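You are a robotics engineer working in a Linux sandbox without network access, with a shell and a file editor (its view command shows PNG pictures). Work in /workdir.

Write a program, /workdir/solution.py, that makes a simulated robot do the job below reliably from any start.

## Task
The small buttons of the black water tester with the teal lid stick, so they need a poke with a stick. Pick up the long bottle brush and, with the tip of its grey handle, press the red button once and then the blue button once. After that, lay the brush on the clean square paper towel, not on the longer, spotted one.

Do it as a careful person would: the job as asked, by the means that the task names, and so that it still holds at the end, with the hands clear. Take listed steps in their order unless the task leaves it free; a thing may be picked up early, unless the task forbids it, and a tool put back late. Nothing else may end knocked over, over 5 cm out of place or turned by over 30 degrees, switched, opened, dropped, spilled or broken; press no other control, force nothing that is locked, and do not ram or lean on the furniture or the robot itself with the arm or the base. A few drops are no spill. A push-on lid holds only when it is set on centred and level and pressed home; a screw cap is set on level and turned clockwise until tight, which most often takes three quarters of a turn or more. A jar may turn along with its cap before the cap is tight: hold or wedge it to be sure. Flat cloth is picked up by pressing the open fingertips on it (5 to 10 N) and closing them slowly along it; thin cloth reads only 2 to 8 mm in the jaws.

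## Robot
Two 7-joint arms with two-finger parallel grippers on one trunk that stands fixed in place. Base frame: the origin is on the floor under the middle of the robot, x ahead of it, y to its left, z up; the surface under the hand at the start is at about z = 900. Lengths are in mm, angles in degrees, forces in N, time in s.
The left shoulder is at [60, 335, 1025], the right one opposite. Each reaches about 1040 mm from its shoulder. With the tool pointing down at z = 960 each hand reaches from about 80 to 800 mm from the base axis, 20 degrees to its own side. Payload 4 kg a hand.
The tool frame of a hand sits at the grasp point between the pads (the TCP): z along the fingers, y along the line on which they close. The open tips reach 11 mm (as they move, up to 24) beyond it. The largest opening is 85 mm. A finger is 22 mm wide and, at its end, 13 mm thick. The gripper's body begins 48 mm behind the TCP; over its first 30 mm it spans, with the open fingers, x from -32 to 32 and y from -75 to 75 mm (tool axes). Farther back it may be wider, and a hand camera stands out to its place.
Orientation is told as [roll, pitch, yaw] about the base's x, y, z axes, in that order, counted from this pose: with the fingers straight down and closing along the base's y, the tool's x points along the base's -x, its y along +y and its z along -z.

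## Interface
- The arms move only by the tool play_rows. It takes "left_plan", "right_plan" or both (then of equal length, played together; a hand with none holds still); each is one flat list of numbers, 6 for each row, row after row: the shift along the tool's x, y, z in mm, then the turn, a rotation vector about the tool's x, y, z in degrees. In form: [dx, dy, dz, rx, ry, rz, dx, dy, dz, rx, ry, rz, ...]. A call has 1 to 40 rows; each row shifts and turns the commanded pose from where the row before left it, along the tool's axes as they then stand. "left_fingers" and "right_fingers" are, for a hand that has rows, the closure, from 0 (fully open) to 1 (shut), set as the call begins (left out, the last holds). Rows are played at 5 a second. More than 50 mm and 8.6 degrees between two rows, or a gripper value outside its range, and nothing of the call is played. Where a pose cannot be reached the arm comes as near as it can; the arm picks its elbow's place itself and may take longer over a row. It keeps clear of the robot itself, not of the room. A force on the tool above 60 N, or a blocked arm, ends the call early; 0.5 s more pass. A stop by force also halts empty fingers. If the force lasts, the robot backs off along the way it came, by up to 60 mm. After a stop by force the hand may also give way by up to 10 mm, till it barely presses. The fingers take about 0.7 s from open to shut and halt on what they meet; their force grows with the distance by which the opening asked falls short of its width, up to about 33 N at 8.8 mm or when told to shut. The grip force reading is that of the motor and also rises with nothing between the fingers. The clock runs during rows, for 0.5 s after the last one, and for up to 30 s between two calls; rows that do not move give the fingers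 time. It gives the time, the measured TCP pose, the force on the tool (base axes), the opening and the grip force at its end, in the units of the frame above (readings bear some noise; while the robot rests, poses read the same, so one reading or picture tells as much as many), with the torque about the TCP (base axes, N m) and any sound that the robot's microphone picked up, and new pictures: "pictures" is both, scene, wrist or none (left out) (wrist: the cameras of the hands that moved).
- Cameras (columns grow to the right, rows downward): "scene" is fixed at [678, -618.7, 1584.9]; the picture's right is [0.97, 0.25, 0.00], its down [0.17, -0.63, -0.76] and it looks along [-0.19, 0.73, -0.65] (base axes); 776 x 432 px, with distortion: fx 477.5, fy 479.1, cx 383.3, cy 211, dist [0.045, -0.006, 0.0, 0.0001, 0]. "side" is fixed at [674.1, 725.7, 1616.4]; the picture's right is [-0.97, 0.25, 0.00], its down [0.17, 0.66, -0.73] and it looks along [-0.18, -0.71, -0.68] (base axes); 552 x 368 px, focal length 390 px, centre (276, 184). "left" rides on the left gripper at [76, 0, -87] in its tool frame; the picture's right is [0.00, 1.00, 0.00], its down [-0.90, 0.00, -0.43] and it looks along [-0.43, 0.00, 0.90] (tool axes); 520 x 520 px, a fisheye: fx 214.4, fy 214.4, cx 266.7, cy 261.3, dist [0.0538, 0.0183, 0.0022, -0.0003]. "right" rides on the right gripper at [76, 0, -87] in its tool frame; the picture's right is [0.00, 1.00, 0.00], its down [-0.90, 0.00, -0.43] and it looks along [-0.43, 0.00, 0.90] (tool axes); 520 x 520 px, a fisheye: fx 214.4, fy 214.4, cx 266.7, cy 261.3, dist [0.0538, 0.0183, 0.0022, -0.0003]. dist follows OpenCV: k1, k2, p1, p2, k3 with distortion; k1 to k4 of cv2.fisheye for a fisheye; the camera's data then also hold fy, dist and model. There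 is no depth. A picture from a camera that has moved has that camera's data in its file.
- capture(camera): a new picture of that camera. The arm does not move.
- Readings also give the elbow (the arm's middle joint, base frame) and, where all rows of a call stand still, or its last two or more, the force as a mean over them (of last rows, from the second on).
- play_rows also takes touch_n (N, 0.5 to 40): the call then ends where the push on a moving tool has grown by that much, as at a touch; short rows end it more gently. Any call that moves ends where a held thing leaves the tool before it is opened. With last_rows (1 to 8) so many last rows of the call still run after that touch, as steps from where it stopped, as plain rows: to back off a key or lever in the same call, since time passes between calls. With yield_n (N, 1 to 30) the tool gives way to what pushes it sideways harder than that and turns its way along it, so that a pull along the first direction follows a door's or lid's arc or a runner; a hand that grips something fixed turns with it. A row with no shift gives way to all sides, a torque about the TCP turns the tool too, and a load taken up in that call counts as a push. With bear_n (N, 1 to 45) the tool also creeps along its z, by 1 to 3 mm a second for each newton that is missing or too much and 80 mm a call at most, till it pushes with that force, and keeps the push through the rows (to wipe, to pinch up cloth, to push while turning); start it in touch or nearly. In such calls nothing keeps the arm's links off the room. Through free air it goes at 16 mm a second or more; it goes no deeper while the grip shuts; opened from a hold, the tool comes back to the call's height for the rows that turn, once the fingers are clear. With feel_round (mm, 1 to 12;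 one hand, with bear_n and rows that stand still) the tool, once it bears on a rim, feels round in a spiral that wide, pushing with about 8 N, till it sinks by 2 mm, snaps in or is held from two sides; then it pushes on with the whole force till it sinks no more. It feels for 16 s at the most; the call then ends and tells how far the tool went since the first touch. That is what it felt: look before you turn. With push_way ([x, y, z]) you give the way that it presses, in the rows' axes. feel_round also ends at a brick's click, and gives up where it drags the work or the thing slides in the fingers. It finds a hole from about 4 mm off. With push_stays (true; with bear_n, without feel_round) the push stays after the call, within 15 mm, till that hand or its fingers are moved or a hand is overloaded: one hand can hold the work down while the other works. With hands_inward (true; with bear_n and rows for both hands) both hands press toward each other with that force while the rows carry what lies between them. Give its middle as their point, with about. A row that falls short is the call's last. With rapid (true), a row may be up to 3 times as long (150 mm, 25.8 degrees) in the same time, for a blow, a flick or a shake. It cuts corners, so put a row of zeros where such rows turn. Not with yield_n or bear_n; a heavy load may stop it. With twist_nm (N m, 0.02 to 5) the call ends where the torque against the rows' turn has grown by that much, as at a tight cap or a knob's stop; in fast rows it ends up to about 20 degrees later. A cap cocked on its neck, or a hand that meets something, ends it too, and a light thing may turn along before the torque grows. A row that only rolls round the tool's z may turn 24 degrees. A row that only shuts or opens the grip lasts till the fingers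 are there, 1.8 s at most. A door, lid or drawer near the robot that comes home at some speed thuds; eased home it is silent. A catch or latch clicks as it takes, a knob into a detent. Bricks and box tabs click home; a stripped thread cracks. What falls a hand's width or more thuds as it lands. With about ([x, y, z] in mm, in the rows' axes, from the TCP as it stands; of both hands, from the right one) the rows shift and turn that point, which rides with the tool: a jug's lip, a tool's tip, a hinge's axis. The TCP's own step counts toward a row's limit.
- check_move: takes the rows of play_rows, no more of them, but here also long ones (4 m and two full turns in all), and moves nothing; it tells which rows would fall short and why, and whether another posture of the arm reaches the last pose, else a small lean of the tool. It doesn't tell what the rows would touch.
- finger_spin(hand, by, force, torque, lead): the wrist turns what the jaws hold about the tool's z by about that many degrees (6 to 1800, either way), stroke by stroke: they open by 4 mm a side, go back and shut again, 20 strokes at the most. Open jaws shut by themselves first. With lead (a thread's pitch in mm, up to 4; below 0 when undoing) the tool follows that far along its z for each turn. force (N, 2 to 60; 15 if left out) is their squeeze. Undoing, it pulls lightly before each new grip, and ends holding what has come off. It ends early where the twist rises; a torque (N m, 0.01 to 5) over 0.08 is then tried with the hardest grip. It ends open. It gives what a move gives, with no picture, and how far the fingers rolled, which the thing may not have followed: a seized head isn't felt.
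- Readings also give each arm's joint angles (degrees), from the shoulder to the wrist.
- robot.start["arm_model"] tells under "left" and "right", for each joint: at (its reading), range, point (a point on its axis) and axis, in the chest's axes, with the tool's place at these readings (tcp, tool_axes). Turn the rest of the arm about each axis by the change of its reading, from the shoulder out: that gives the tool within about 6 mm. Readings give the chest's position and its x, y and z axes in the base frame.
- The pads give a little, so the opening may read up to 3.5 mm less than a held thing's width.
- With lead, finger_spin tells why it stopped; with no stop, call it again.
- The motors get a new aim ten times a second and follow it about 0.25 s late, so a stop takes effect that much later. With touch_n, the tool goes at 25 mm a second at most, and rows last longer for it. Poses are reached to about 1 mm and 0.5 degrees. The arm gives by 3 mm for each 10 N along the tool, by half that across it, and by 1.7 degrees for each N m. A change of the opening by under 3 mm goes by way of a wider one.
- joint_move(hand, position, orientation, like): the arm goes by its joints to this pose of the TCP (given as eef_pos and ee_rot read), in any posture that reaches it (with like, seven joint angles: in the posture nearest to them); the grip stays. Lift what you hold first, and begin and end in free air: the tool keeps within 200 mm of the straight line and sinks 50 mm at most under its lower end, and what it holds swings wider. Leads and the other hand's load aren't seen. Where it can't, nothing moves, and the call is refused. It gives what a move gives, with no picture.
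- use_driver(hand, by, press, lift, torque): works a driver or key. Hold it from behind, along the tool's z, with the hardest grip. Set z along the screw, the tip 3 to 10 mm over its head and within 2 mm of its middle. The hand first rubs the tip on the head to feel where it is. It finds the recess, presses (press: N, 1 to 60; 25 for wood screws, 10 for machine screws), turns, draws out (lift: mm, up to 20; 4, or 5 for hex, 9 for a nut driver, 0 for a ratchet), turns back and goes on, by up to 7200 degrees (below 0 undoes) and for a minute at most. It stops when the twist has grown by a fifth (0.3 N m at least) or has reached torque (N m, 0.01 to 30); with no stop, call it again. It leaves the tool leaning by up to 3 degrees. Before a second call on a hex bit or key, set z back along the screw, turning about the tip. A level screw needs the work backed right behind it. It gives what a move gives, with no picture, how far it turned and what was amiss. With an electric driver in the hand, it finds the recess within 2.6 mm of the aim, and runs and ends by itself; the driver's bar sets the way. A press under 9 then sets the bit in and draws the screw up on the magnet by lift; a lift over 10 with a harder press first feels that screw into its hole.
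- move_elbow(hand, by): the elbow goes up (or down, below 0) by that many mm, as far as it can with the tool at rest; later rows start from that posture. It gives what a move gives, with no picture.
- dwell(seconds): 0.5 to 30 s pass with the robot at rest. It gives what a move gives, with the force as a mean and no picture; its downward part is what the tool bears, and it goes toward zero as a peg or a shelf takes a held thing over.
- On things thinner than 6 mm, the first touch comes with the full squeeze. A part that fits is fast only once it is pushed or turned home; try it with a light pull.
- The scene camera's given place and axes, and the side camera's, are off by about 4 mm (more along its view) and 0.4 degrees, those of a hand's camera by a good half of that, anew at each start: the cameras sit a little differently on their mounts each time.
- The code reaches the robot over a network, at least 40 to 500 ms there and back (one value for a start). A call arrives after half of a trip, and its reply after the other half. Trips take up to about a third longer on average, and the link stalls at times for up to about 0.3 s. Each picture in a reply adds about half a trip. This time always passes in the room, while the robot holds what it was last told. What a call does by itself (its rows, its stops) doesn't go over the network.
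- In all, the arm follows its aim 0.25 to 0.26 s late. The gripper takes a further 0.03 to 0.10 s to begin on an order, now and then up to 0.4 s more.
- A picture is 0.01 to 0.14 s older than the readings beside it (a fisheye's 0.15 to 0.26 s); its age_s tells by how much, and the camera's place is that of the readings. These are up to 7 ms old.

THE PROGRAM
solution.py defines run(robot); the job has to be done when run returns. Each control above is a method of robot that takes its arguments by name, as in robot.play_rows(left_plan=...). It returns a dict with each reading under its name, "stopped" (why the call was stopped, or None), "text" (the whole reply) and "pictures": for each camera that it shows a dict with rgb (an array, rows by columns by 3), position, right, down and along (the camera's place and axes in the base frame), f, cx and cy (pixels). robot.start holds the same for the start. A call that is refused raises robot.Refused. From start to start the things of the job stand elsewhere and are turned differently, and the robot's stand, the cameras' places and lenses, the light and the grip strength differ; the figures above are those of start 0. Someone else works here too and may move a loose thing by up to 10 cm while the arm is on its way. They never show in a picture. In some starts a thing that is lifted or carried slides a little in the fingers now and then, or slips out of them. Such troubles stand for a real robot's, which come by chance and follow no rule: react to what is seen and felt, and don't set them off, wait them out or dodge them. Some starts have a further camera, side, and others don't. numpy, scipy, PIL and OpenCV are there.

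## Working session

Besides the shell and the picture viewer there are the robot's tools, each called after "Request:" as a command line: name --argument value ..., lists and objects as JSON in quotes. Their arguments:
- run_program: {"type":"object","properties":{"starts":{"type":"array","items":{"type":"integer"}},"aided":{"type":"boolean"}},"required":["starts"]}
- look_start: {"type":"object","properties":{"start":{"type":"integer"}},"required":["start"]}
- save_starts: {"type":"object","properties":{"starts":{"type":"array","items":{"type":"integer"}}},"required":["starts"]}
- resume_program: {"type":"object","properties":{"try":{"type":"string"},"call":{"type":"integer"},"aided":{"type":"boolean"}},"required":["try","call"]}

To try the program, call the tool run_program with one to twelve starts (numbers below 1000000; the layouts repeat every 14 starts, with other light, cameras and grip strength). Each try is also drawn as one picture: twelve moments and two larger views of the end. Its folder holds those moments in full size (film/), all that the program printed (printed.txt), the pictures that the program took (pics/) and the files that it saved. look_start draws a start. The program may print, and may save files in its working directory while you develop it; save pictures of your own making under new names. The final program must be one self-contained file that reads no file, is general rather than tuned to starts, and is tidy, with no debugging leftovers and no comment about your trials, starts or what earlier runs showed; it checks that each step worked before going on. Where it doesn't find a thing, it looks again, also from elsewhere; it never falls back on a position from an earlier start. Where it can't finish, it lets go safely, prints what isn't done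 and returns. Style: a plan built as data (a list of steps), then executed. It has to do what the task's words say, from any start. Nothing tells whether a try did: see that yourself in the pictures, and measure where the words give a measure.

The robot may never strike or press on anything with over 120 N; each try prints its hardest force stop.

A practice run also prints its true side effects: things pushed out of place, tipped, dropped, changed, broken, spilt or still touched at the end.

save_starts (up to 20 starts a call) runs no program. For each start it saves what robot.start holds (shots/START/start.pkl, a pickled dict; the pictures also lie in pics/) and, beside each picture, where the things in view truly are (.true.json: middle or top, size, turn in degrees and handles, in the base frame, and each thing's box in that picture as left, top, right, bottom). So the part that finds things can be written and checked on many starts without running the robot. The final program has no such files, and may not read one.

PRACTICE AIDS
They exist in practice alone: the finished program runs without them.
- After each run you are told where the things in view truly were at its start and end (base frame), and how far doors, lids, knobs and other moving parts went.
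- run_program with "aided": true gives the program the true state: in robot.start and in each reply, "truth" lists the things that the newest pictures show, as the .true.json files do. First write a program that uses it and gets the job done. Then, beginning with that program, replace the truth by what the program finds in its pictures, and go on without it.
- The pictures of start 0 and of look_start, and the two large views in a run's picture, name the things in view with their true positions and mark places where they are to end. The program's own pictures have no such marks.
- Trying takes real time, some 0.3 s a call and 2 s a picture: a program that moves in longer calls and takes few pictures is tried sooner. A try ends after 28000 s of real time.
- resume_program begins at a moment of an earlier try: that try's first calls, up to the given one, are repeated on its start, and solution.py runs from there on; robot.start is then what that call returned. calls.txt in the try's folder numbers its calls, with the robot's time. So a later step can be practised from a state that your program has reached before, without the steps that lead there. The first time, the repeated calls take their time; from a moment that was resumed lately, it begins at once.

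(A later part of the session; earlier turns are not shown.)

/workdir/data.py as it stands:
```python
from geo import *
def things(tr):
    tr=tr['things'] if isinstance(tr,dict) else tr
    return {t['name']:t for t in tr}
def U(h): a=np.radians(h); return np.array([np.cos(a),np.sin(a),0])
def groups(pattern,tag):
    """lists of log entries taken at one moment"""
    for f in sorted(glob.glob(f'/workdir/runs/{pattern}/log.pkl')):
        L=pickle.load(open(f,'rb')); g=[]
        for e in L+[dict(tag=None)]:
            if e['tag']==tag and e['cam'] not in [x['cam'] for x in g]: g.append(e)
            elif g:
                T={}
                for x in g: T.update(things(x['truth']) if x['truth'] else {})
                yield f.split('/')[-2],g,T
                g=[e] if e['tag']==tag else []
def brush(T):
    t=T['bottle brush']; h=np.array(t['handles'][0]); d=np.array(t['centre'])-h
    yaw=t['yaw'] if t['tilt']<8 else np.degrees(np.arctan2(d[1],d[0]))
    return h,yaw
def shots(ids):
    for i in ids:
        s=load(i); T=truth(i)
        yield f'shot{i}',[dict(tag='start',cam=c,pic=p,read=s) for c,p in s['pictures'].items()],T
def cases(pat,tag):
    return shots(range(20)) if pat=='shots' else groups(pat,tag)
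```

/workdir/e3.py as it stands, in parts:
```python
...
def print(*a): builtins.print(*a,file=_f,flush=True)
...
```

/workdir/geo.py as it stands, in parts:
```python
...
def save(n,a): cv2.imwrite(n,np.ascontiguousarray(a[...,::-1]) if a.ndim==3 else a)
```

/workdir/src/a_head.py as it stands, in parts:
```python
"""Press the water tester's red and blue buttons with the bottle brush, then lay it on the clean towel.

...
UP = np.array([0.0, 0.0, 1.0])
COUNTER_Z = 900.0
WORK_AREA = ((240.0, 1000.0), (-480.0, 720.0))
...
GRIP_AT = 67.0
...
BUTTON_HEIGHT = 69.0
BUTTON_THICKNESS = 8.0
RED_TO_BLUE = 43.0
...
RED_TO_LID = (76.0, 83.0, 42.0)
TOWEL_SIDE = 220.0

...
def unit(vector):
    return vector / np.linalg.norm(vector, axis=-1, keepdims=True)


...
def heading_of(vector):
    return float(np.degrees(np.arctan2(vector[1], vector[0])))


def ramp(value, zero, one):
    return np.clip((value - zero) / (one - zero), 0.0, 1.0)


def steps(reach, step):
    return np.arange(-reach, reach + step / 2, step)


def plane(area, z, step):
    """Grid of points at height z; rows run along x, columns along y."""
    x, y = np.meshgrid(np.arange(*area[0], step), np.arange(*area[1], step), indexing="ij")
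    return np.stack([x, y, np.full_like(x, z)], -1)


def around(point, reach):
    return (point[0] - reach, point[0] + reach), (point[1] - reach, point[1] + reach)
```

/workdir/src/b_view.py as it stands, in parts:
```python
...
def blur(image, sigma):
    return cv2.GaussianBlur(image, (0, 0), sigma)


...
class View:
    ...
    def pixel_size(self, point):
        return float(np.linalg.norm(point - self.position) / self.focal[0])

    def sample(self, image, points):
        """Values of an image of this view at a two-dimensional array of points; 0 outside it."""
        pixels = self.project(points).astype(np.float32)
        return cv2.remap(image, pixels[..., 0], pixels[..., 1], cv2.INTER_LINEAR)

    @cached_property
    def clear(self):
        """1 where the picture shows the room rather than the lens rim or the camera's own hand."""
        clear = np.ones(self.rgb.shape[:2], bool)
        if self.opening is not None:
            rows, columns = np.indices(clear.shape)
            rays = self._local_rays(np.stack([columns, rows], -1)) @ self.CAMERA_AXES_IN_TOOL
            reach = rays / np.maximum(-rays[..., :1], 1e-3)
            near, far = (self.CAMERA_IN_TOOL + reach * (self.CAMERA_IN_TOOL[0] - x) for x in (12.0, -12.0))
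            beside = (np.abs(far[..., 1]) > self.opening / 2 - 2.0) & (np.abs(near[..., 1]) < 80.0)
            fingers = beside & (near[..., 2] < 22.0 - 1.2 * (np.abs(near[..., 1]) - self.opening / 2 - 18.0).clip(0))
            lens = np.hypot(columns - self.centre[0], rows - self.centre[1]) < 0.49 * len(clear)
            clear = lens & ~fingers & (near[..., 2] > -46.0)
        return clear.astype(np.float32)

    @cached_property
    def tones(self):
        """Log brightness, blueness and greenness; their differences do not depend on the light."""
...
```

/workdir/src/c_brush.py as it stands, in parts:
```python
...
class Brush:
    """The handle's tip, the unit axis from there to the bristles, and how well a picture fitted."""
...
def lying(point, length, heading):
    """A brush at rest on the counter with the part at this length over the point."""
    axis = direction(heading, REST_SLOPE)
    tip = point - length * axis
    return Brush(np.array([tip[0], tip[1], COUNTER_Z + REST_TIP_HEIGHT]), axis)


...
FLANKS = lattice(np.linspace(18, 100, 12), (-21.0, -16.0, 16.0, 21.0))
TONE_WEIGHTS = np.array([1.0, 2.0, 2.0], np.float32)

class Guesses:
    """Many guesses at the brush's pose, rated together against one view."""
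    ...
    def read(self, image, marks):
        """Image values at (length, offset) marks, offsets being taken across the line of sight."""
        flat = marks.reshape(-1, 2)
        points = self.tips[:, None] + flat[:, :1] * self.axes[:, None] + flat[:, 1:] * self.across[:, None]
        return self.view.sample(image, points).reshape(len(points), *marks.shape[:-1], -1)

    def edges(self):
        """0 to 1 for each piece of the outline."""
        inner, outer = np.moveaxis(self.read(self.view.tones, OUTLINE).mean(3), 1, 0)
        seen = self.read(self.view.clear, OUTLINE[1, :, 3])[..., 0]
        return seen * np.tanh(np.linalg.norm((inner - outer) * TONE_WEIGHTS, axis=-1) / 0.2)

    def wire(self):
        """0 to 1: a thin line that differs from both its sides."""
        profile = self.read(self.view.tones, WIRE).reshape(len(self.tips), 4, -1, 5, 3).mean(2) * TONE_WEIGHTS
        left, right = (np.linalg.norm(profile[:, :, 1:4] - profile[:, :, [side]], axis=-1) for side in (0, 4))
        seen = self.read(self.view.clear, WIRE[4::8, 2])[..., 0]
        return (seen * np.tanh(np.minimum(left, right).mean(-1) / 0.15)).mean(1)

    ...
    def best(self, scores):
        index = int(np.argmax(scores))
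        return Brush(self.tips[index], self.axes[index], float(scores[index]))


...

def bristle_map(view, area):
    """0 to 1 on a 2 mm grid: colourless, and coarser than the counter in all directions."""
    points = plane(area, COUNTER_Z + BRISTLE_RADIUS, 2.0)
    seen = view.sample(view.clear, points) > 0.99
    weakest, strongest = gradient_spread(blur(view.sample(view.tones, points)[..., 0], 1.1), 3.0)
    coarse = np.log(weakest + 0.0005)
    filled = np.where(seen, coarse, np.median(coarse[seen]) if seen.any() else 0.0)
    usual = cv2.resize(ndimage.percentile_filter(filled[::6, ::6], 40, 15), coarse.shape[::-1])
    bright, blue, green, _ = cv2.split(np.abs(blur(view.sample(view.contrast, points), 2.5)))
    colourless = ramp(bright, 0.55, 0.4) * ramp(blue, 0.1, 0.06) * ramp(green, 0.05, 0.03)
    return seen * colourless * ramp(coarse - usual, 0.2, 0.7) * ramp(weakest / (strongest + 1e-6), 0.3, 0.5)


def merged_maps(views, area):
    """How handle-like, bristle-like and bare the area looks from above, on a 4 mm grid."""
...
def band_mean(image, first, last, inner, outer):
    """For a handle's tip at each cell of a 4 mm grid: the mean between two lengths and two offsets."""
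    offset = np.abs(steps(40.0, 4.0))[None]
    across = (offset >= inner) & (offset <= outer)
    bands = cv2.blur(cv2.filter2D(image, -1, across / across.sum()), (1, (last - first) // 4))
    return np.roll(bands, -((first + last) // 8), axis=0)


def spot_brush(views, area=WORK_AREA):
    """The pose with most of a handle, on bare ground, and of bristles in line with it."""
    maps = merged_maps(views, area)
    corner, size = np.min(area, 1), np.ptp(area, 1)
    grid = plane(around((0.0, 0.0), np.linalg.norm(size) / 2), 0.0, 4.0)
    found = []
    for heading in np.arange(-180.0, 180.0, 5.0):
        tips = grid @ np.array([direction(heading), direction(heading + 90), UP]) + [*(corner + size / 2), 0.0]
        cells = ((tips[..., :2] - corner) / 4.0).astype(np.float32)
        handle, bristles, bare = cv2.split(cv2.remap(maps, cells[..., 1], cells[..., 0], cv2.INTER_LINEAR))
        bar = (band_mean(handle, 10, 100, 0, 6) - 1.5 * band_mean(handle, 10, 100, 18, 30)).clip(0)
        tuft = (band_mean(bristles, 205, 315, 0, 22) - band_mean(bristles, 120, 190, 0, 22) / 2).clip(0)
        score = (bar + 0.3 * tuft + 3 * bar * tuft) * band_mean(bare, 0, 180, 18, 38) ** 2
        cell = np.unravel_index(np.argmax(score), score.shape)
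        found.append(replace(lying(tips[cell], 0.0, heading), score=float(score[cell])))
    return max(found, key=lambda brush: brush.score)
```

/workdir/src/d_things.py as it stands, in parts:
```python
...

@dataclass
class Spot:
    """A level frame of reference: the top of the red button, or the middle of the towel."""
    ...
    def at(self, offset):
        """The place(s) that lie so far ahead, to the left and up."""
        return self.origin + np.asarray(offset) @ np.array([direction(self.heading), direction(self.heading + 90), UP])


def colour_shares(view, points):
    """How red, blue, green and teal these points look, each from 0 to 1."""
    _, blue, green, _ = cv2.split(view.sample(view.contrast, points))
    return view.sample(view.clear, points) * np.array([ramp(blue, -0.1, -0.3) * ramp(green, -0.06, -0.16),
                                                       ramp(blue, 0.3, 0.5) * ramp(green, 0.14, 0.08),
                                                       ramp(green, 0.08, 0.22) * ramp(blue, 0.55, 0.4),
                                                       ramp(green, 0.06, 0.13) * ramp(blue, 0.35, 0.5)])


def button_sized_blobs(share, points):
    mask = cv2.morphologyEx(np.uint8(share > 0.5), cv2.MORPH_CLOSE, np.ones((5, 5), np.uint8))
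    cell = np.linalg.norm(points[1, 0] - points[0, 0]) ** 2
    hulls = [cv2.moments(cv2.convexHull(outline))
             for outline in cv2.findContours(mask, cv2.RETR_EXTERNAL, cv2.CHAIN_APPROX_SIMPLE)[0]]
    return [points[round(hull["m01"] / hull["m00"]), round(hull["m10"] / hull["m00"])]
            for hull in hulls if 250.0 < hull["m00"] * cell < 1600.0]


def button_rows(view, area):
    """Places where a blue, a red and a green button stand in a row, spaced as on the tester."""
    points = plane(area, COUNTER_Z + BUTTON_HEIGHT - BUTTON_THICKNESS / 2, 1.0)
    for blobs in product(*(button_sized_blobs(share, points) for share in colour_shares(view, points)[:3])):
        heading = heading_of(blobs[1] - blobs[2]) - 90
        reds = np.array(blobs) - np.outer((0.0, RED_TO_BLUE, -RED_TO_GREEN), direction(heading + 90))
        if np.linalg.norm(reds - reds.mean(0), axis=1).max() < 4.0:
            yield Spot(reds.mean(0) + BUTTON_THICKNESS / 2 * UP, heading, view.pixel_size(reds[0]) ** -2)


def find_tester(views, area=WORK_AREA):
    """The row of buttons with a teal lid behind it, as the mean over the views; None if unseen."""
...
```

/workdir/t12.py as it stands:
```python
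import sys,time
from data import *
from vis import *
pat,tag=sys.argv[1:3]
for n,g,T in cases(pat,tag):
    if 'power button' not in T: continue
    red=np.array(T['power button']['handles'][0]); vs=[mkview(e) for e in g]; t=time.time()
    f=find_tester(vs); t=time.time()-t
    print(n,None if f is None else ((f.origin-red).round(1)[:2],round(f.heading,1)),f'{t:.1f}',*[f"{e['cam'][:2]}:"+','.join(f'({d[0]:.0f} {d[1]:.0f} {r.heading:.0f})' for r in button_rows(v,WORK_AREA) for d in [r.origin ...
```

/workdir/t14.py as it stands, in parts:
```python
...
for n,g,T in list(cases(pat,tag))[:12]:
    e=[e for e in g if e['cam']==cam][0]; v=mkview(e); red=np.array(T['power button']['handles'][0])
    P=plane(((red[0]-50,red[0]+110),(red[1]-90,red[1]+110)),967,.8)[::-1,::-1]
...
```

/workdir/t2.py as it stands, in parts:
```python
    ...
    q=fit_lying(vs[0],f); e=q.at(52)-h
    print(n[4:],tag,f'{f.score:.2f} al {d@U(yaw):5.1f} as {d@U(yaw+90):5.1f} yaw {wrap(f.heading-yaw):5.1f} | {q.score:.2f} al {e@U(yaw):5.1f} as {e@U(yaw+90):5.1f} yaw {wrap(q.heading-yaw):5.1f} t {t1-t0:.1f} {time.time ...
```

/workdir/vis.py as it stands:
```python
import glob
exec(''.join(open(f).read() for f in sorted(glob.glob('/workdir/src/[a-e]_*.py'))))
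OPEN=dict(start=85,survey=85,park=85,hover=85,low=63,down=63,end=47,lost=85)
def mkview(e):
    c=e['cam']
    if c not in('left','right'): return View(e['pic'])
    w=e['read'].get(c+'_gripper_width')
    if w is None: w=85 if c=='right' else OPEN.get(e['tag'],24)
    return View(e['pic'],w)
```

View /workdir/z.png

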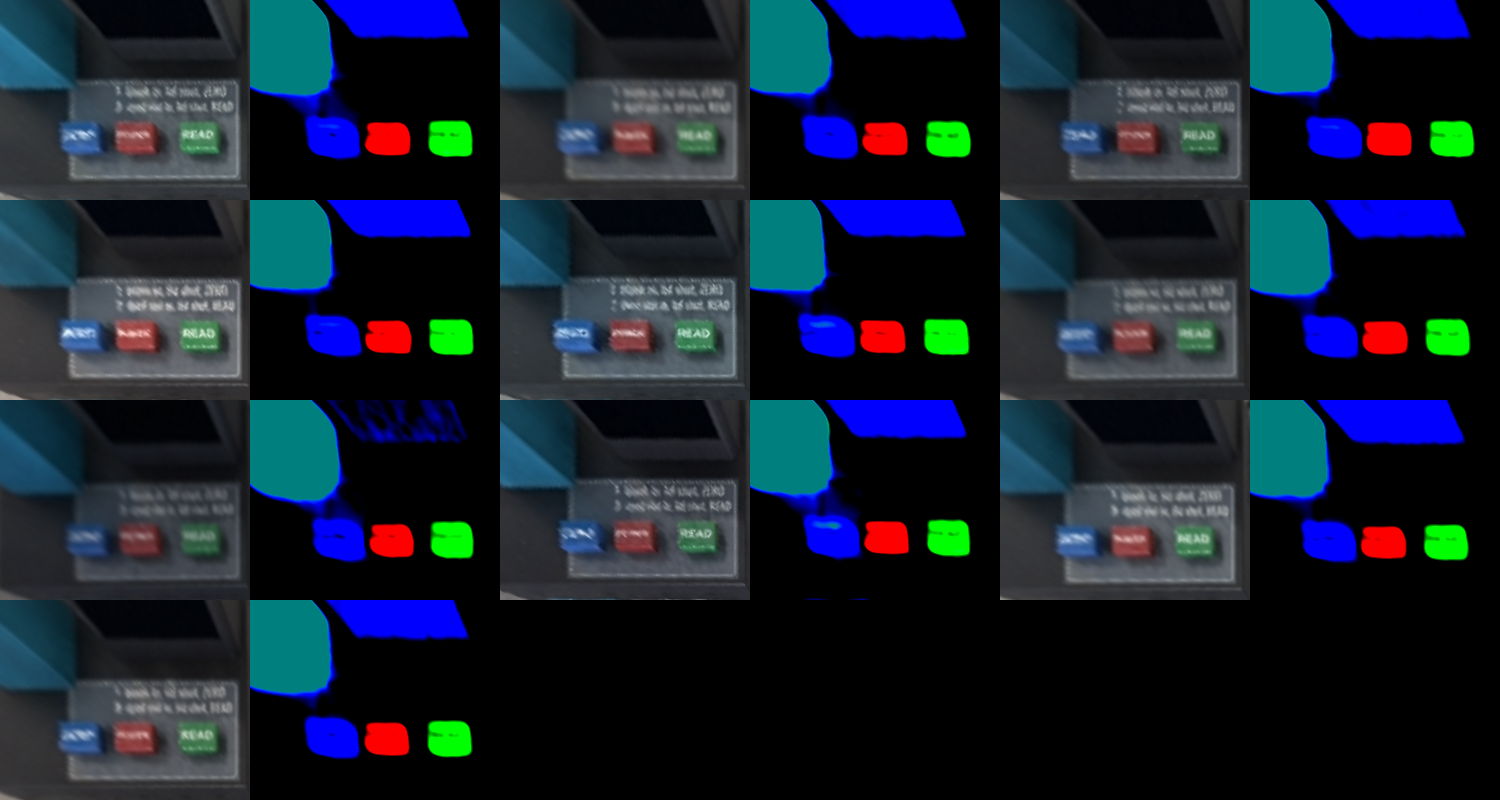

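```bash
cd /workdir && python - <<'E'
s=open('src/d_things.py').read()
s=s.replace("ramp(blue, 0.3, 0.5) * ramp(green, 0.14, 0.08)","ramp(blue, 0.35, 0.55) * ramp(green, 0.14, 0.08)")
s=s.replace("""    cell = np.linalg.norm(points[1, 0] - points[0, 0]) ** 2
""","""    mask = cv2.morphologyEx(mask, cv2.MORPH_OPEN, np.ones((11, 11), np.uint8))
""").replace('hull["m00"] * cell','hull["m00"]')
s=s.replace("def button_sized_blobs(share, points):\n",'def button_sized_blobs(share, points):\n    """Middles of the patches of one colour on a 1 mm grid."""\n')
s=s.replace("COUNTER_Z + BUTTON_HEIGHT - BUTTON_THICKNESS / 2","COUNTER_Z + BUTTON_HEIGHT - BUTTON_MIDDLE").replace("BUTTON_THICKNESS / 2 * UP","BUTTON_MIDDLE * UP")
open('src/d_things.py','w').write(s)
E
sed -i 's/^BUTTON_THICKNESS = 8.0/BUTTON_MIDDLE = 2.5/' src/a_head.py
export OMP_NUM_THREADS=1; python t12.py '00[34]_*' survey; python t12.py shots start; python t12.py '004_*' stage;  python t12.py '004_*' over
```

```text
003_start0 (array([-4.9, -2. ]), 0.0) 8.0 le:(-7 2 0) ri: sc:(-10 -7 0) si:(4 0 0)
003_start1 (array([-2.4, -4.8]), -0.1) 2.9 le:(4 -2 1) ri: sc:(-4 -5 -1) si:(-4 -6 0)
003_start2 (array([-2.8, -1.8]), 0.3) 1.1 le: ri: sc:(-6 -2 0) si:(1 -2 1)
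003_start3 (array([ 2.3, -0.1]), 0.0) 2.2 le: ri: sc:(4 -6 0) si:(1 5 0)
003_start4 (array([5.3, 3.9]), 0.2) 1.6 le:(2 -3 1) ri: sc:(9 10 0) si:(3 2 0)
003_start5 (array([-2.9, -0.5]), 0.6) 1.3 le:(-2 -1 3) ri: sc:(-3 -3 0) si:(-3 5 -1)
004_start10 (array([ 0.5, -1.5]), 0.3) 1.7 le:(-8 8 4) ri: sc:(3 -7 -1) si:(3 1 -1)
004_start11 (array([ 1.8, -2.1]), 0.1) 1.2 le:(5 -0 2) ri:(1 -0 -1) sc:(4 -9 0) si:(-2 3 -1)
004_start12 (array([2.2, 4.5]), 0.6) 3.2 le:(12 -6 0) ri: sc:(-0 8 1) si:(1 2 1)
004_start13 (array([-1.6,  7.2]), 1.1) 1.6 le:(1 -0 2) ri: sc:(-3 12 1) si:
004_start3 (array([ 1.7, -0. ]), 0.7) 1.7 le:(-2 -2 1) ri:(4 3 3) sc:(3 -6 1) si:(1 5 0)
004_start4 (array([5.4, 4.1]), 0.2) 1.9 le:(2 -2 1) ri: sc:(9 10 0) si:(3 2 0)
004_start5 (array([-4.4, -2. ]), 1.5) 1.9 le:(-1 1 5) ri:(-14 -12 2) sc:(-3 -3 0) si:(-3 5 -1)
004_start7 (array([ 0.5, -2.6]), 0.6) 1.7 le:(1 1 4) ri:(-3 -3 -1) sc:(1 -5 0) si:(1 -2 0)
004_start8 (array([ 0.2, -1.6]), -0.1) 1.1 le:(7 -5 1) ri: sc:(-2 -2 0) si:(0 1 -1)
004_start8 (array([ 0.3, -1.7]), -0.1) 1.5 le:(7 -5 1) ri: sc:(-2 -2 0) si:(0 1 -1)
004_start9 (array([-0.6, -0.4]), 0.2) 1.5 le:(-2 -0 1) ri:(-1 2 -1) sc:(4 -7 1) si:(-3 4 0)
shot0 (array([-4.1, -3.9]), 0.0) 2.1 sc:(-10 -7 0) ri: le: si:(4 0 0)
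shot1 (array([-6.4, -5.8]), -0.2) 1.2 sc:(-4 -5 -1) ri:(-16 -6 1) le: si:(-4 -7 0)
shot2 (array([-2.7, -1.8]), 0.0) 1.7 sc:(-6 -2 0) ri: le: si:(1 -2 0)
shot3 (array([ 2.3, -0.1]), 0.3) 4.1 sc:(4 -6 1) ri: le: si:(1 5 0)
shot4 (array([6.9, 6.7]), 0.0) 6.7 sc:(9 10 0) ri: le: si:(3 2 0)
shot5 (array([-2.9, -1. ]), -0.9) 1.6 sc:(-3 -3 0) ri:(-2 -3 -3) le: si:(-3 5 -1)
shot6 (array([ 3.2, -0.5]), 0.4) 4.3 sc:(3 3 1) ri: le: si:(4 -6 0)
shot7 (array([ 1. , -3.2]), 0.0) 5.6 sc:(1 -4 0) ri: le: si:(1 -2 0)
shot8 (array([-2.4, -1.6]), -0.3) 2.0 sc:(-2 -2 0) ri:(-13 -7 -1) le: si:(0 1 -1)
shot9 (array([-0., -1.]), 0.3) 2.0 sc:(4 -7 1) ri: le: si:(-3 4 0)
shot10 (array([ 2.8, -4. ]), -0.8) 3.2 sc:(3 -7 -1) ri: le: si:(3 1 -1)
shot11 (array([ 1.2, -3. ]), -0.3) 1.4 sc:(4 -9 0) ri: le: si:(-2 3 -1)
shot12 (array([0. , 6.7]), 0.8) 2.4 sc:(-0 8 1) ri: le: si:(1 1 1)
shot13 (array([0.1, 4.2]), -0.8) 3.1 sc:(-3 12 1) ri: le: si:(3 -3 -2)
shot14 (array([ 1.7, -2. ]), -0.5) 2.0 sc:(1 -4 0) ri: le: si:(3 1 -1)
shot15 (array([-1.9,  1.3]), 0.4) 1.4 sc:(-1 2 1) ri:(1 1 -1) le: si:(-3 1 1)
shot16 (array([ 3.3, -5.4]), 0.6) 1.4 sc:(3 -9 1) ri: le: si:(4 1 1)
shot17 (array([-3.9, -1.6]), 0.0) 2.8 sc:(-5 -6 0) ri: le: si:(-2 7 0)
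shot18 (array([ 1.8, -4.3]), 0.0) 3.3 sc:(3 -7 0) ri: le: si:(-2 3 0)
shot19 (array([ 0.7, -1.7]), -0.6) 2.2 sc:(1 -2 -1) ri: le: si:
004_start10 (array([-0.6, -0.3]), -0.6) 2.1 ri:(-1 -0 -1) le:
004_start11 (array([-0.6,  1.7]), -0.6) 1.1 ri:(-1 2 -1) le:
004_start12 (array([-0.6, -1.7]), -0.6) 0.9 ri:(-1 -2 -1) le:
004_start13 (array([ 0.4, -0.7]), -0.6) 0.8 ri:(0 -1 -1) le:
004_start3 (array([1.4, 4.3]), -0.6) 1.4 ri:(1 4 -1) le:
004_start4 (array([0., 2.]), 0.0) 0.7 ri:(0 2 0) le:
004_start5 (array([-2. , -3.7]), -0.6) 0.8 ri:(-2 -4 -1) le:
004_start7 (array([0.4, 0.7]), -0.6) 0.7 ri:(0 1 -1) le:
004_start8 (array([-1.1,  2.5]), 0.9) 1.0 ri:(-4 3 -1) le:(3 2 3)
004_start9 (array([-0.6,  0.3]), -0.6) 1.2 ri:(-1 0 -1) le:
004_start10 None 1.4 ri:(-1 -1 -1) le:
004_start10 (array([ 0.1, -0.7]), -1.8) 0.8 ri:(0 -1 -2) le:
004_start11 None 0.6 ri:(-1 1 -1) le:
004_start11 (array([-0.3,  1.7]), -1.8) 1.1 ri:(-0 2 -2) le:
004_start12 (array([-1.3, -2.3]), 0.0) 0.6 ri:(-1 -2 0) le:
004_start12 (array([-0.6, -1.3]), -0.6) 0.7 ri:(-1 -1 -1) le:
004_start13 (array([ 0.4, -1. ]), -0.6) 1.4 ri:(0 -1 -1) le:
004_start13 (array([ 1. , -0.7]), -0.6) 0.6 ri:(1 -1 -1) le:
004_start3 (array([0.7, 3.3]), 0.0) 0.7 ri:(1 3 0) le:
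004_start3 (array([1. , 3.7]), -0.6) 1.1 ri:(1 4 -1) le:
004_start4 None 0.7 ri:(-0 1 0) le:
004_start4 (array([0. , 1.7]), -0.6) 0.8 ri:(0 2 -1) le:
004_start5 None 1.1 ri:(-2 -4 -1) le:
004_start5 (array([-1.3, -3.7]), -1.9) 1.3 ri:(-1 -4 -2) le:
004_start7 (array([0., 1.]), -0.6) 0.7 ri:(0 1 -1) le:
004_start7 None 0.7 ri: le:
004_start8 None 1.3 ri:(-4 2 -1) le:
004_start8 (array([-3.3,  3. ]), -1.2) 0.7 ri:(-3 3 -1) le:
004_start9 (array([-1., -0.]), -0.6) 0.6 ri:(-1 -0 -1) le:
004_start9 (array([-0.6,  0.3]), -1.2) 1.7 ri:(-1 0 -1) le:
```

```bash
cd /workdir && cat > t15.py <<'E'
import sys
from data import *
from vis import *
def paper(view):
    bright, blue, green, speckle = cv2.split(view.contrast)
    return (view.clear*ramp(bright,0.12,0.25)*ramp(speckle,-0.3,-0.9)*ramp(np.abs(blue),.25,.18)*ramp(np.abs(green),.08,.05)).astype(np.float32)
pat,tag=sys.argv[1:3]
ims=[]
for n,g,T in list(cases(pat,tag))[:int(sys.argv[3])]:
    c=T['spare paper towel']['centre']; r=[]
    P=plane(((c[0]-200,c[0]+450),(c[1]-200,c[1]+450)),900,3.5)[::-1,::-1]
    for cam in('left','right','scene','side'):
        e=[e for e in g if e['cam']==cam]
        if not e: r.append(np.zeros((P.shape[0],2*P.shape[1],3),np.uint8)); continue
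        v=mkview(e[0]); m=np.dstack([v.sample(paper(v),P)]*2+[v.sample(v.clear,P)*.5])
        r.append(np.hstack([v.sample(v.rgb,P),(m*255).astype(np.uint8)]))
    ims.append(np.hstack(r))
save('z.png',np.vstack(ims))
E
python t15.py '004_*' survey 8
```

```text
(no output)
```

View /workdir/z.png

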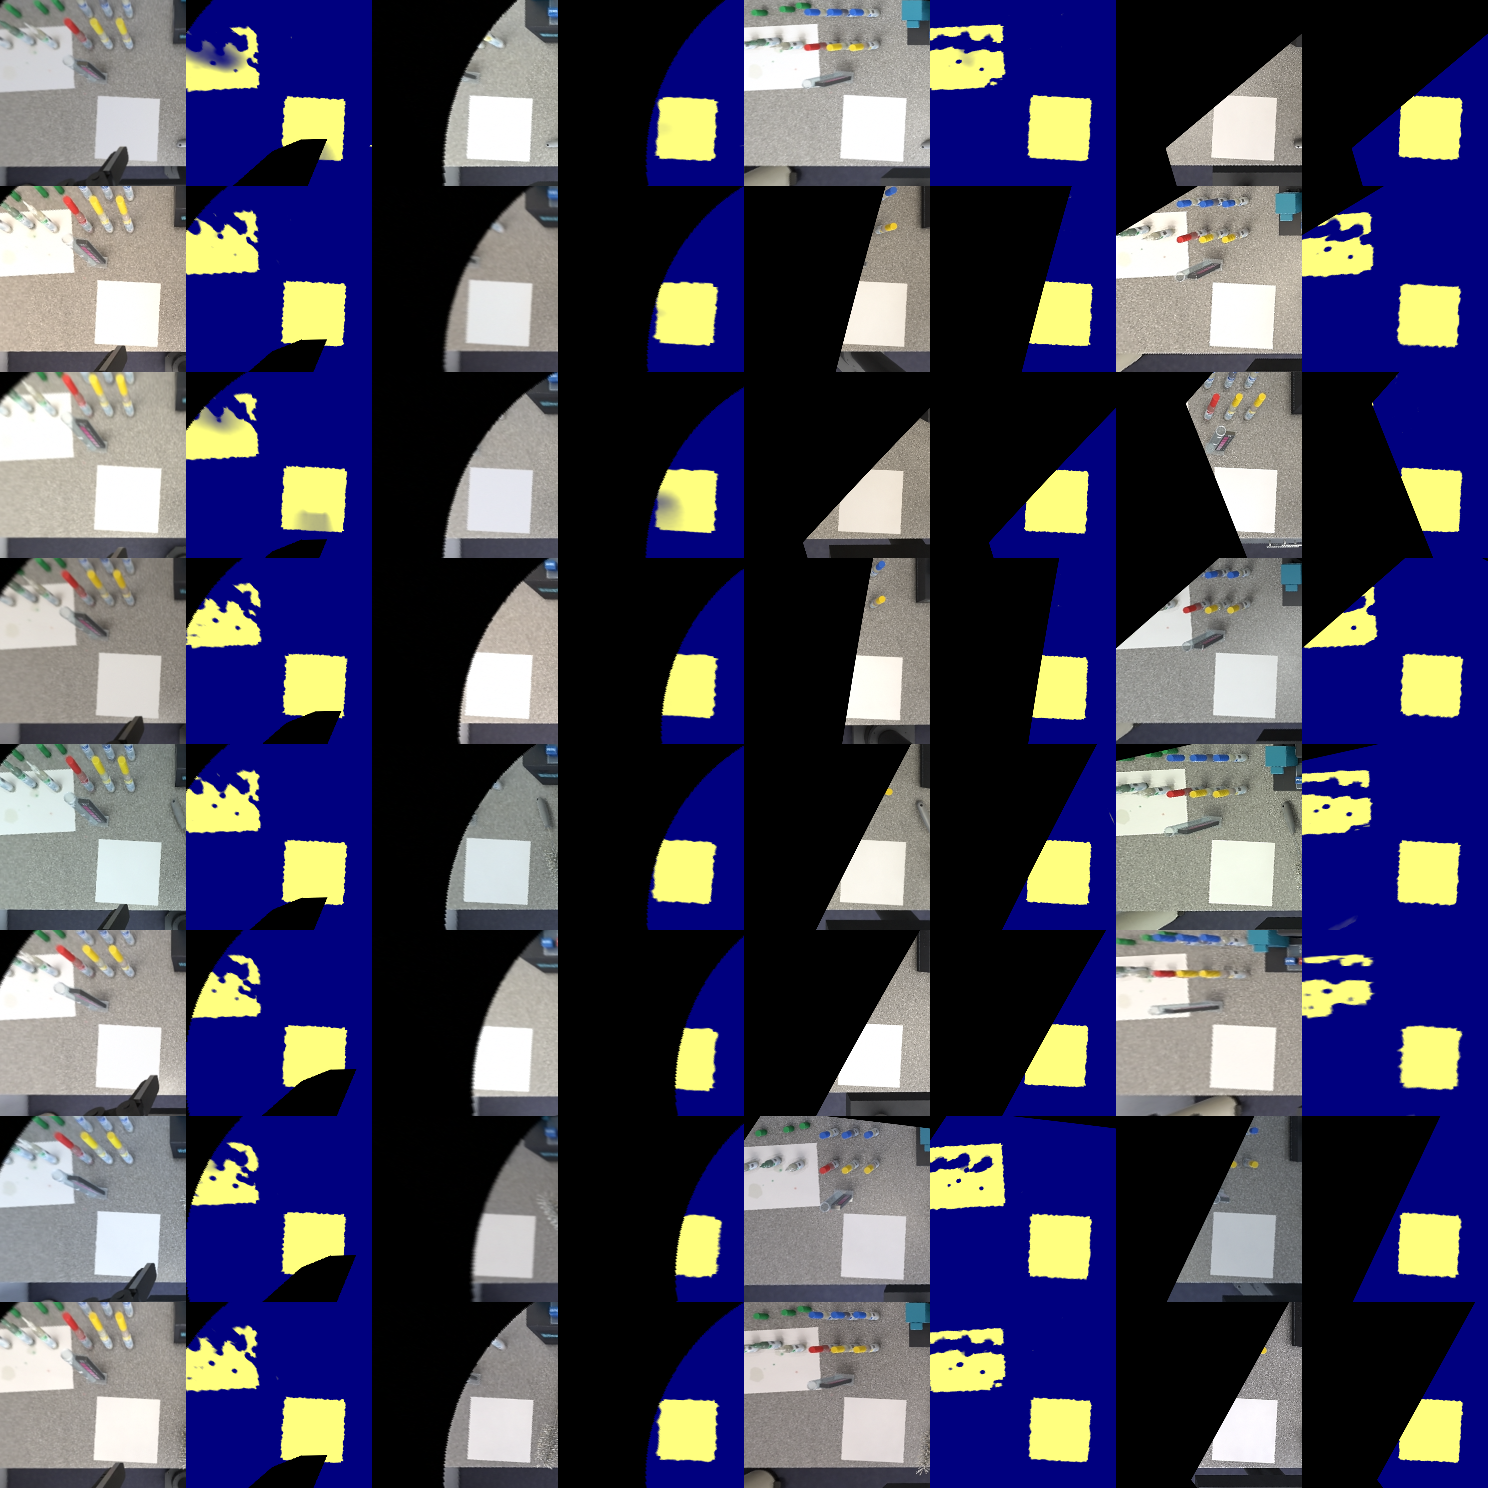

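```bash
cd /workdir && python - <<'E'
s=open('src/c_brush.py').read()
old=s[s.index("def spot_brush"):]
new='''def turned_maps(maps, area, headings):
    """For each heading: places on a 4 mm grid whose rows run that way, and the maps' values there."""
    corner, size = np.min(area, 1), np.ptp(area, 1)
    grid = plane(around((0.0, 0.0), np.linalg.norm(size) / 2), 0.0, 4.0)
    for heading in headings:
        places = Spot(np.append(corner + size / 2, COUNTER_Z), heading).at(grid)
        cells = ((places[..., :2] - corner) / 4.0).astype(np.float32)
        yield heading, places, cv2.remap(maps, cells[..., 1], cells[..., 0], cv2.INTER_LINEAR)


def peak(score, places):
    cell = np.unravel_index(np.argmax(score), score.shape)
    return places[cell], float(score[cell])


def spot_brush(views, area=WORK_AREA):
    """The pose with most of a handle, on bare ground, and of bristles in line with it."""
    found = []
    for heading, tips, maps in turned_maps(merged_maps(views, area), area, np.arange(-180.0, 180.0, 5.0)):
        handle, bristles, bare = cv2.split(maps)
        bar = (band_mean(handle, 10, 100, 0, 6) - 1.5 * band_mean(handle, 10, 100, 18, 30)).clip(0)
        tuft = (band_mean(bristles, 205, 315, 0, 22) - band_mean(bristles, 120, 190, 0, 22) / 2).clip(0)
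        tip, score = peak((bar + 0.3 * tuft + 3 * bar * tuft) * band_mean(bare, 0, 180, 18, 38) ** 2, tips)
        found.append(replace(lying(tip, 0.0, heading), score=score))
    return max(found, key=lambda brush: brush.score)
'''
s=s.replace(old,new)
s=s.replace('''def bristle_map(view, area):''','''def fit_held(view, brush, closing_axis):
    """The best fitting pose near a guess, for a brush that can only slide and turn between the pads."""
    for grid in ((steps(24.0, 2.0), steps(12.0, 1.5), steps(18.0, 1.5)),
                 (steps(2.0, 0.5), steps(1.5, 0.5), steps(1.5, 0.25))):
        along, aside, turned = (part.reshape(-1, 1) for part in np.meshgrid(*grid))
        across = np.cross(closing_axis, brush.axis)
        axes = np.cos(np.radians(turned)) * brush.axis + np.sin(np.radians(turned)) * across
        guesses = Guesses(view, brush.at(GRIP_AT) + along * brush.axis + aside * across - GRIP_AT * axes, axes)
        brush = guesses.best(0.75 * guesses.edges() @ HELD_WEIGHTS + 0.25 * guesses.wire())
    return brush


def bristle_map(view, area):''')
s=s.replace("TONE_WEIGHTS =","HELD_WEIGHTS = np.tile([1.0, 1.0, 0.5, 0.0, 0.5, 1.0, 2.0, 2.0], 2) / 16\nTONE_WEIGHTS =")
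open('src/c_brush.py','w').write(s)

s=open('src/d_things.py').read()
spot=s[s.index("@dataclass"):s.index("def colour_shares")]
s=s.replace(spot,'')
s+='''

def display_text(view, tester):
    """Where the tester's display is lit, on a 1 mm grid."""
    aside, height = np.meshgrid(np.arange(-66.0, 22.0), np.arange(2.0, 30.0))
    bright, blue, _, _ = cv2.split(view.sample(view.contrast, tester.at(np.dstack([0 * aside + RED_TO_DISPLAY, aside, height]))))
    return (bright > -0.2) & (blue > 0.2)


def find_towel(views, area=WORK_AREA):
    """The square of unspotted paper that ends on all four sides; None if unseen."""
    points = plane(area, COUNTER_Z, 4.0)
    seen = sum(view.sample(view.clear, points) for view in views)
    paper = sum(view.sample(view.paper, points) for view in views) / np.maximum(seen, 1.0)
    side, found = round(TOWEL_SIDE / 4), []
    for heading, places, share in turned_maps(paper, area, steps(45.0, 3.0)):
        margins = [np.roll(cv2.blur(share, size), way * (side // 2 + 5), axis)
                   for axis, size in enumerate(((side, 7), (7, side))) for way in (-1, 1)]
        middle, score = peak(cv2.blur(share, (side, side)) - np.max(margins, 0), places)
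        found.append(Spot(middle, heading, score))
    towel = max(found, key=lambda spot: spot.score)
    return towel if towel.score > 0.6 else None
'''
open('src/d_things.py','w').write(s)
s=open('src/a_head.py').read()
s=s.replace("TOWEL_SIDE","RED_TO_DISPLAY = 78.0\nTOWEL_SIDE")
s=s.rstrip('\n')+'\n\n\n'+spot.rstrip('\n')+'\n'
open('src/a_head.py','w').write(s)
s=open('src/b_view.py').read()
s=s.rstrip('\n')+'''

    @cached_property
    def paper(self):
        """0 to 1: white and smooth."""
        bright, blue, green, speckle = cv2.split(self.contrast)
        white = ramp(bright, 0.12, 0.25) * ramp(np.abs(blue), 0.25, 0.18) * ramp(np.abs(green), 0.08, 0.05)
        return (self.clear * white * ramp(speckle, -0.3, -0.9)).astype(np.float32)

'''
open('src/b_view.py','w').write(s)
E
cat > t16.py <<'E'
import sys,time
from data import *
from vis import *
pat,tag=sys.argv[1:3]; cams=sys.argv[3].split(',') if len(sys.argv)>3 else None
for n,g,T in cases(pat,tag):
    if 'spare paper towel' not in T: continue
    t=T['spare paper towel']; c=np.array(t['centre']); k=np.array(t['corners']); hd=heading_of(k[0]-k[1])
    vs=[mkview(e) for e in g if not cams or e['cam'] in cams]; t0=time.time(); f=find_towel(vs)
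    print(n,None if f is None else ((f.origin-c).round()[:2],round(f.heading-hd),round(f.score,2)),round(time.time()-t0,1))
E
cat > t17.py <<'E'
import sys,time
from data import *
from vis import *
for n,g,T in cases('004_*','over'):
    v=mkview(g[0]); L=mkview(g[1]); Rt=(L.axes.T@L.CAMERA_AXES_IN_TOOL); p=L.position-Rt@L.CAMERA_IN_TOOL
    t=T['bottle brush']; h=np.array(t['handles'][0]); u=unit(np.array(t['centre'])-h)
    tip=h-52*u; y=Rt[:,1]
    g0=Brush(p+[0,0,-67]+Rt@[0,0,13.7],UP); t0=time.time()
    f=fit_held(v,g0,y); G=Guesses(v,f.tip[None],f.axis[None]); te=find_tester([v],around(T['power button']['handles'][0],120))
    print(n,f'{f.score:.2f}',(f.tip-tip).round(1),'guess',(g0.tip-tip).round(1),'y',round((tip-p)@y,1),'ang',np.degrees(np.cross(u,f.axis)@y).round(1),np.degrees(np.cross(u,UP)@y).round(1),(G.edges()[0]*9.9).astype(int),G.wire().round(2),round(time.time()-t0,1))
E
export OMP_NUM_THREADS=1; python t16.py '00[34]_*' survey; python t16.py shots start; python t16.py '004_*' towel; python t17.py
```

```text
003_start0 (array([0., 0.]), 0, 0.87) 3.1
003_start1 (array([0., 0.]), 0, 0.91) 1.1
003_start2 (array([-0., -0.]), 0, 0.89) 0.6
003_start3 (array([2., 2.]), 0, 0.93) 0.6
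003_start4 (array([5., 1.]), 0, 0.88) 0.7
003_start5 (array([-3., -3.]), 0, 0.93) 0.6
004_start10 (array([-0.,  1.]), 0, 0.92) 0.7
004_start11 (array([ 2., -2.]), 0, 0.93) 0.6
004_start12 (array([-0.,  4.]), 0, 0.9) 0.6
004_start13 (array([0., 0.]), 0, 0.9) 0.6
004_start3 (array([2., 2.]), 0, 0.93) 0.5
004_start4 (array([5., 1.]), 0, 0.88) 0.6
004_start5 (array([-3., -3.]), 0, 0.93) 0.5
004_start7 (array([2., 2.]), 0, 0.92) 0.6
004_start8 (array([2., 2.]), 0, 0.93) 0.6
004_start8 (array([2., 2.]), 0, 0.93) 0.6
004_start9 (array([-2.,  3.]), 0, 0.91) 0.6
shot0 (array([ 0., -4.]), 0, 0.88) 0.6
shot1 (array([-4., -3.]), 0, 0.89) 0.5
shot2 (array([-0., -0.]), 0, 0.88) 0.5
shot3 (array([2., 2.]), 0, 0.91) 0.9
shot4 (array([ 5., -3.]), 0, 0.86) 0.6
shot5 (array([-3., -3.]), 0, 0.91) 0.6
shot6 (array([4., 0.]), 0, 0.89) 0.5
shot7 (array([ 1., -6.]), 0, 0.91) 0.7
shot8 (array([-2.,  2.]), 0, 0.92) 0.6
shot9 (array([-2.,  3.]), 0, 0.89) 0.5
shot10 (array([-1., -3.]), 0, 0.93) 0.6
shot11 (array([ 2., -2.]), 0, 0.92) 0.6
shot12 (array([-0.,  4.]), 0, 0.89) 0.5
shot13 (array([0., 0.]), 0, 0.9) 0.5
shot14 (array([ 0., -4.]), 0, 0.91) 0.5
shot15 (array([-4.,  1.]), 0, 0.91) 0.5
shot16 (array([-1., -8.]), 0, 0.86) 0.5
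shot17 (array([-3., -5.]), 0, 0.9) 0.5
shot18 (array([1., 1.]), 0, 0.88) 0.5
shot19 (array([-3.,  1.]), 0, 0.91) 0.5
004_start10 (array([-0.,  1.]), 0, 0.81) 1.5
004_start11 (array([ 2., -2.]), 0, 0.83) 0.5
004_start12 (array([-0., -0.]), 0, 0.87) 0.5
004_start13 (array([0., 0.]), 0, 0.76) 0.6
004_start3 (array([-2.,  3.]), 0, 0.82) 0.6
004_start4 (array([1., 1.]), 0, 0.83) 0.5
004_start5 (array([-3., -3.]), 0, 0.83) 0.5
004_start7 (array([ 2., -2.]), 0, 0.82) 0.6
004_start8 (array([-2.,  2.]), 0, 0.81) 0.5
004_start9 (array([-2., -1.]), 0, 0.81) 0.6
004_start10 0.95 [-3.6  0.9 -1.2] guess [-4.6  1.7 -1.7] y -1.2 ang -4.2 -4.5 [9 9 9 9 9 9 9 9 9 9 9 6 8 9 9 9] [0.87] 3.2
004_start10 0.88 [-3.9  1.1 -1. ] guess [-5.5  2.5 -1. ] y -1.9 ang -4.1 -5.1 [9 9 4 9 9 9 9 9 7 7 2 6 9 8 9 9] [0.81] 1.1
004_start11 0.95 [-5.9  1.3 -1.2] guess [-3.5 -0.7 -0.7] y -2.5 ang -4.5 -2.7 [9 9 9 8 9 9 9 9 9 9 9 4 8 9 9 9] [0.87] 4.8
004_start11 0.84 [-4.3  0.7 -0.6] guess [-2.6 -0.8 -0.6] y -2.5 ang -3.8 -2.3 [9 8 5 8 9 8 9 9 7 5 1 5 9 9 9 8] [0.76] 6.6
004_start12 0.96 [-4.   0.9 -2. ] guess [-4.3  1.1 -0. ] y -1.8 ang -4.4 -3.4 [9 9 9 9 9 9 9 9 9 9 9 0 8 9 9 9] [0.9] 5.3
004_start12 0.88 [-4.4  2.2 -1.2] guess [-4.9  2.6  0.8] y -1.4 ang -4.5 -3.7 [9 9 7 8 9 9 9 9 5 5 1 6 8 9 9 9] [0.88] 1.8
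004_start13 0.94 [-2.4  1.3  1.1] guess [-3.3  2.  -0.9] y -0.4 ang -4.3 -4.0 [9 9 8 9 9 9 9 9 9 9 9 6 8 9 9 9] [0.83] 1.6
004_start13 0.85 [-1.7  2.7 -0.9] guess [-2.4  3.3 -0.9] y 0.6 ang -4.4 -3.9 [9 9 4 9 9 9 9 9 6 6 0 5 8 9 9 8] [0.8] 1.7
004_start3 0.95 [-5.5  3.4  2.1] guess [ 1.8 -2.6 -0.4] y -0.9 ang -4.9 2.4 [9 9 9 9 9 9 9 9 9 9 9 7 6 9 9 9] [0.86] 3.9
004_start3 0.89 [-4.4  1.8  1.3] guess [ 1.9 -3.5 -0.5] y -1.3 ang -3.8 2.7 [9 8 6 9 9 9 9 9 7 4 2 5 9 9 9 9] [0.89] 1.0
004_start4 0.94 [-5.6  2.  -1.6] guess [-5.   1.5  0.9] y -1.8 ang -5.1 -4.8 [9 9 9 9 9 9 9 9 9 9 9 4 8 9 9 9] [0.84] 1.4
004_start4 0.86 [-6.1  1.5 -1.9] guess [-5.7  1.2  0.6] y -2.9 ang -4.8 -4.8 [9 9 6 8 9 9 9 9 4 7 1 6 6 8 9 9] [0.8] 1.1
004_start5 0.91 [-2.3  0.8 -6.6] guess [-3.6  1.9 -0.6] y -1.0 ang -4.1 -4.4 [9 9 9 9 9 8 9 9 9 9 9 1 7 8 9 9] [0.74] 1.5
004_start5 0.84 [-3.7  2.4 -6.2] guess [-4.2  2.8 -0.2] y -0.7 ang -5.1 -4.4 [9 9 6 9 9 8 9 9 6 6 2 2 7 8 9 9] [0.73] 0.9
004_start7 0.94 [-4.4  1.6  0.4] guess [-3.8  1.1  1.4] y -1.8 ang -4.7 -4.4 [9 9 9 7 9 9 9 9 9 9 9 4 9 8 9 9] [0.84] 2.6
004_start7 0.88 [-4.4  0.4 -1.7] guess [-4.6  0.6  1.3] y -2.2 ang -4.6 -4.8 [9 8 5 9 9 8 9 9 7 6 4 4 8 8 9 8] [0.86] 1.4
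004_start8 0.91 [-5.4  6.1 -2.2] guess [-0.8  2.3  0.3] y 1.1 ang -4.0 -2.8 [9 9 9 9 9 9 9 9 9 9 9 5 8 9 9 9] [0.69] 1.3
004_start8 0.89 [-5.   6.  -2.8] guess [-0.8  2.6  0.2] y 1.9 ang -3.9 -3.1 [9 9 6 9 9 9 9 9 7 8 8 5 9 9 9 9] [0.76] 1.0
004_start9 0.94 [-5.1  2.  -2. ] guess [ 2.7 -4.5  0.6] y -1.9 ang -4.4 1.6 [9 9 9 8 9 9 9 9 9 9 9 4 6 9 9 9] [0.84] 1.0
004_start9 0.90 [-4.4 -0.2 -1.5] guess [ 2.  -5.6  0.8] y -2.8 ang -3.4 1.5 [9 9 7 9 9 9 9 9 8 5 4 1 7 9 9 9] [0.86] 1.1
```

```bash
cd /workdir && cat > t18.py <<'E'
import sys,time
from data import *
from vis import *
def rect(v):
    Rt=(v.axes.T@v.CAMERA_AXES_IN_TOOL)
    y,z=np.meshgrid(steps(62,.25),np.arange(0,-40,-.25))
    P=np.dstack([0*y+11,y,z]); return v.sample(v.rgb,v.position+(P-v.CAMERA_IN_TOOL)@Rt.T)
ims=[]
for pat,tag in(('004_*','survey'),('004_*','stage'),('shots','start')):
  for n,g,T in list(cases(pat,tag))[:10]:
    r=[]
    for c in('left','right'):
        a=rect(mkview([e for e in g if e['cam']==c][0])); r.append(np.hstack([a[:,:110],a[:,-110:]]))
    ims.append(np.hstack(r))
save('z.png',np.hstack([np.vstack(ims[j:j+10]) for j in(0,10,20)]))
E
python t18.py
```

```text
(no output)
```

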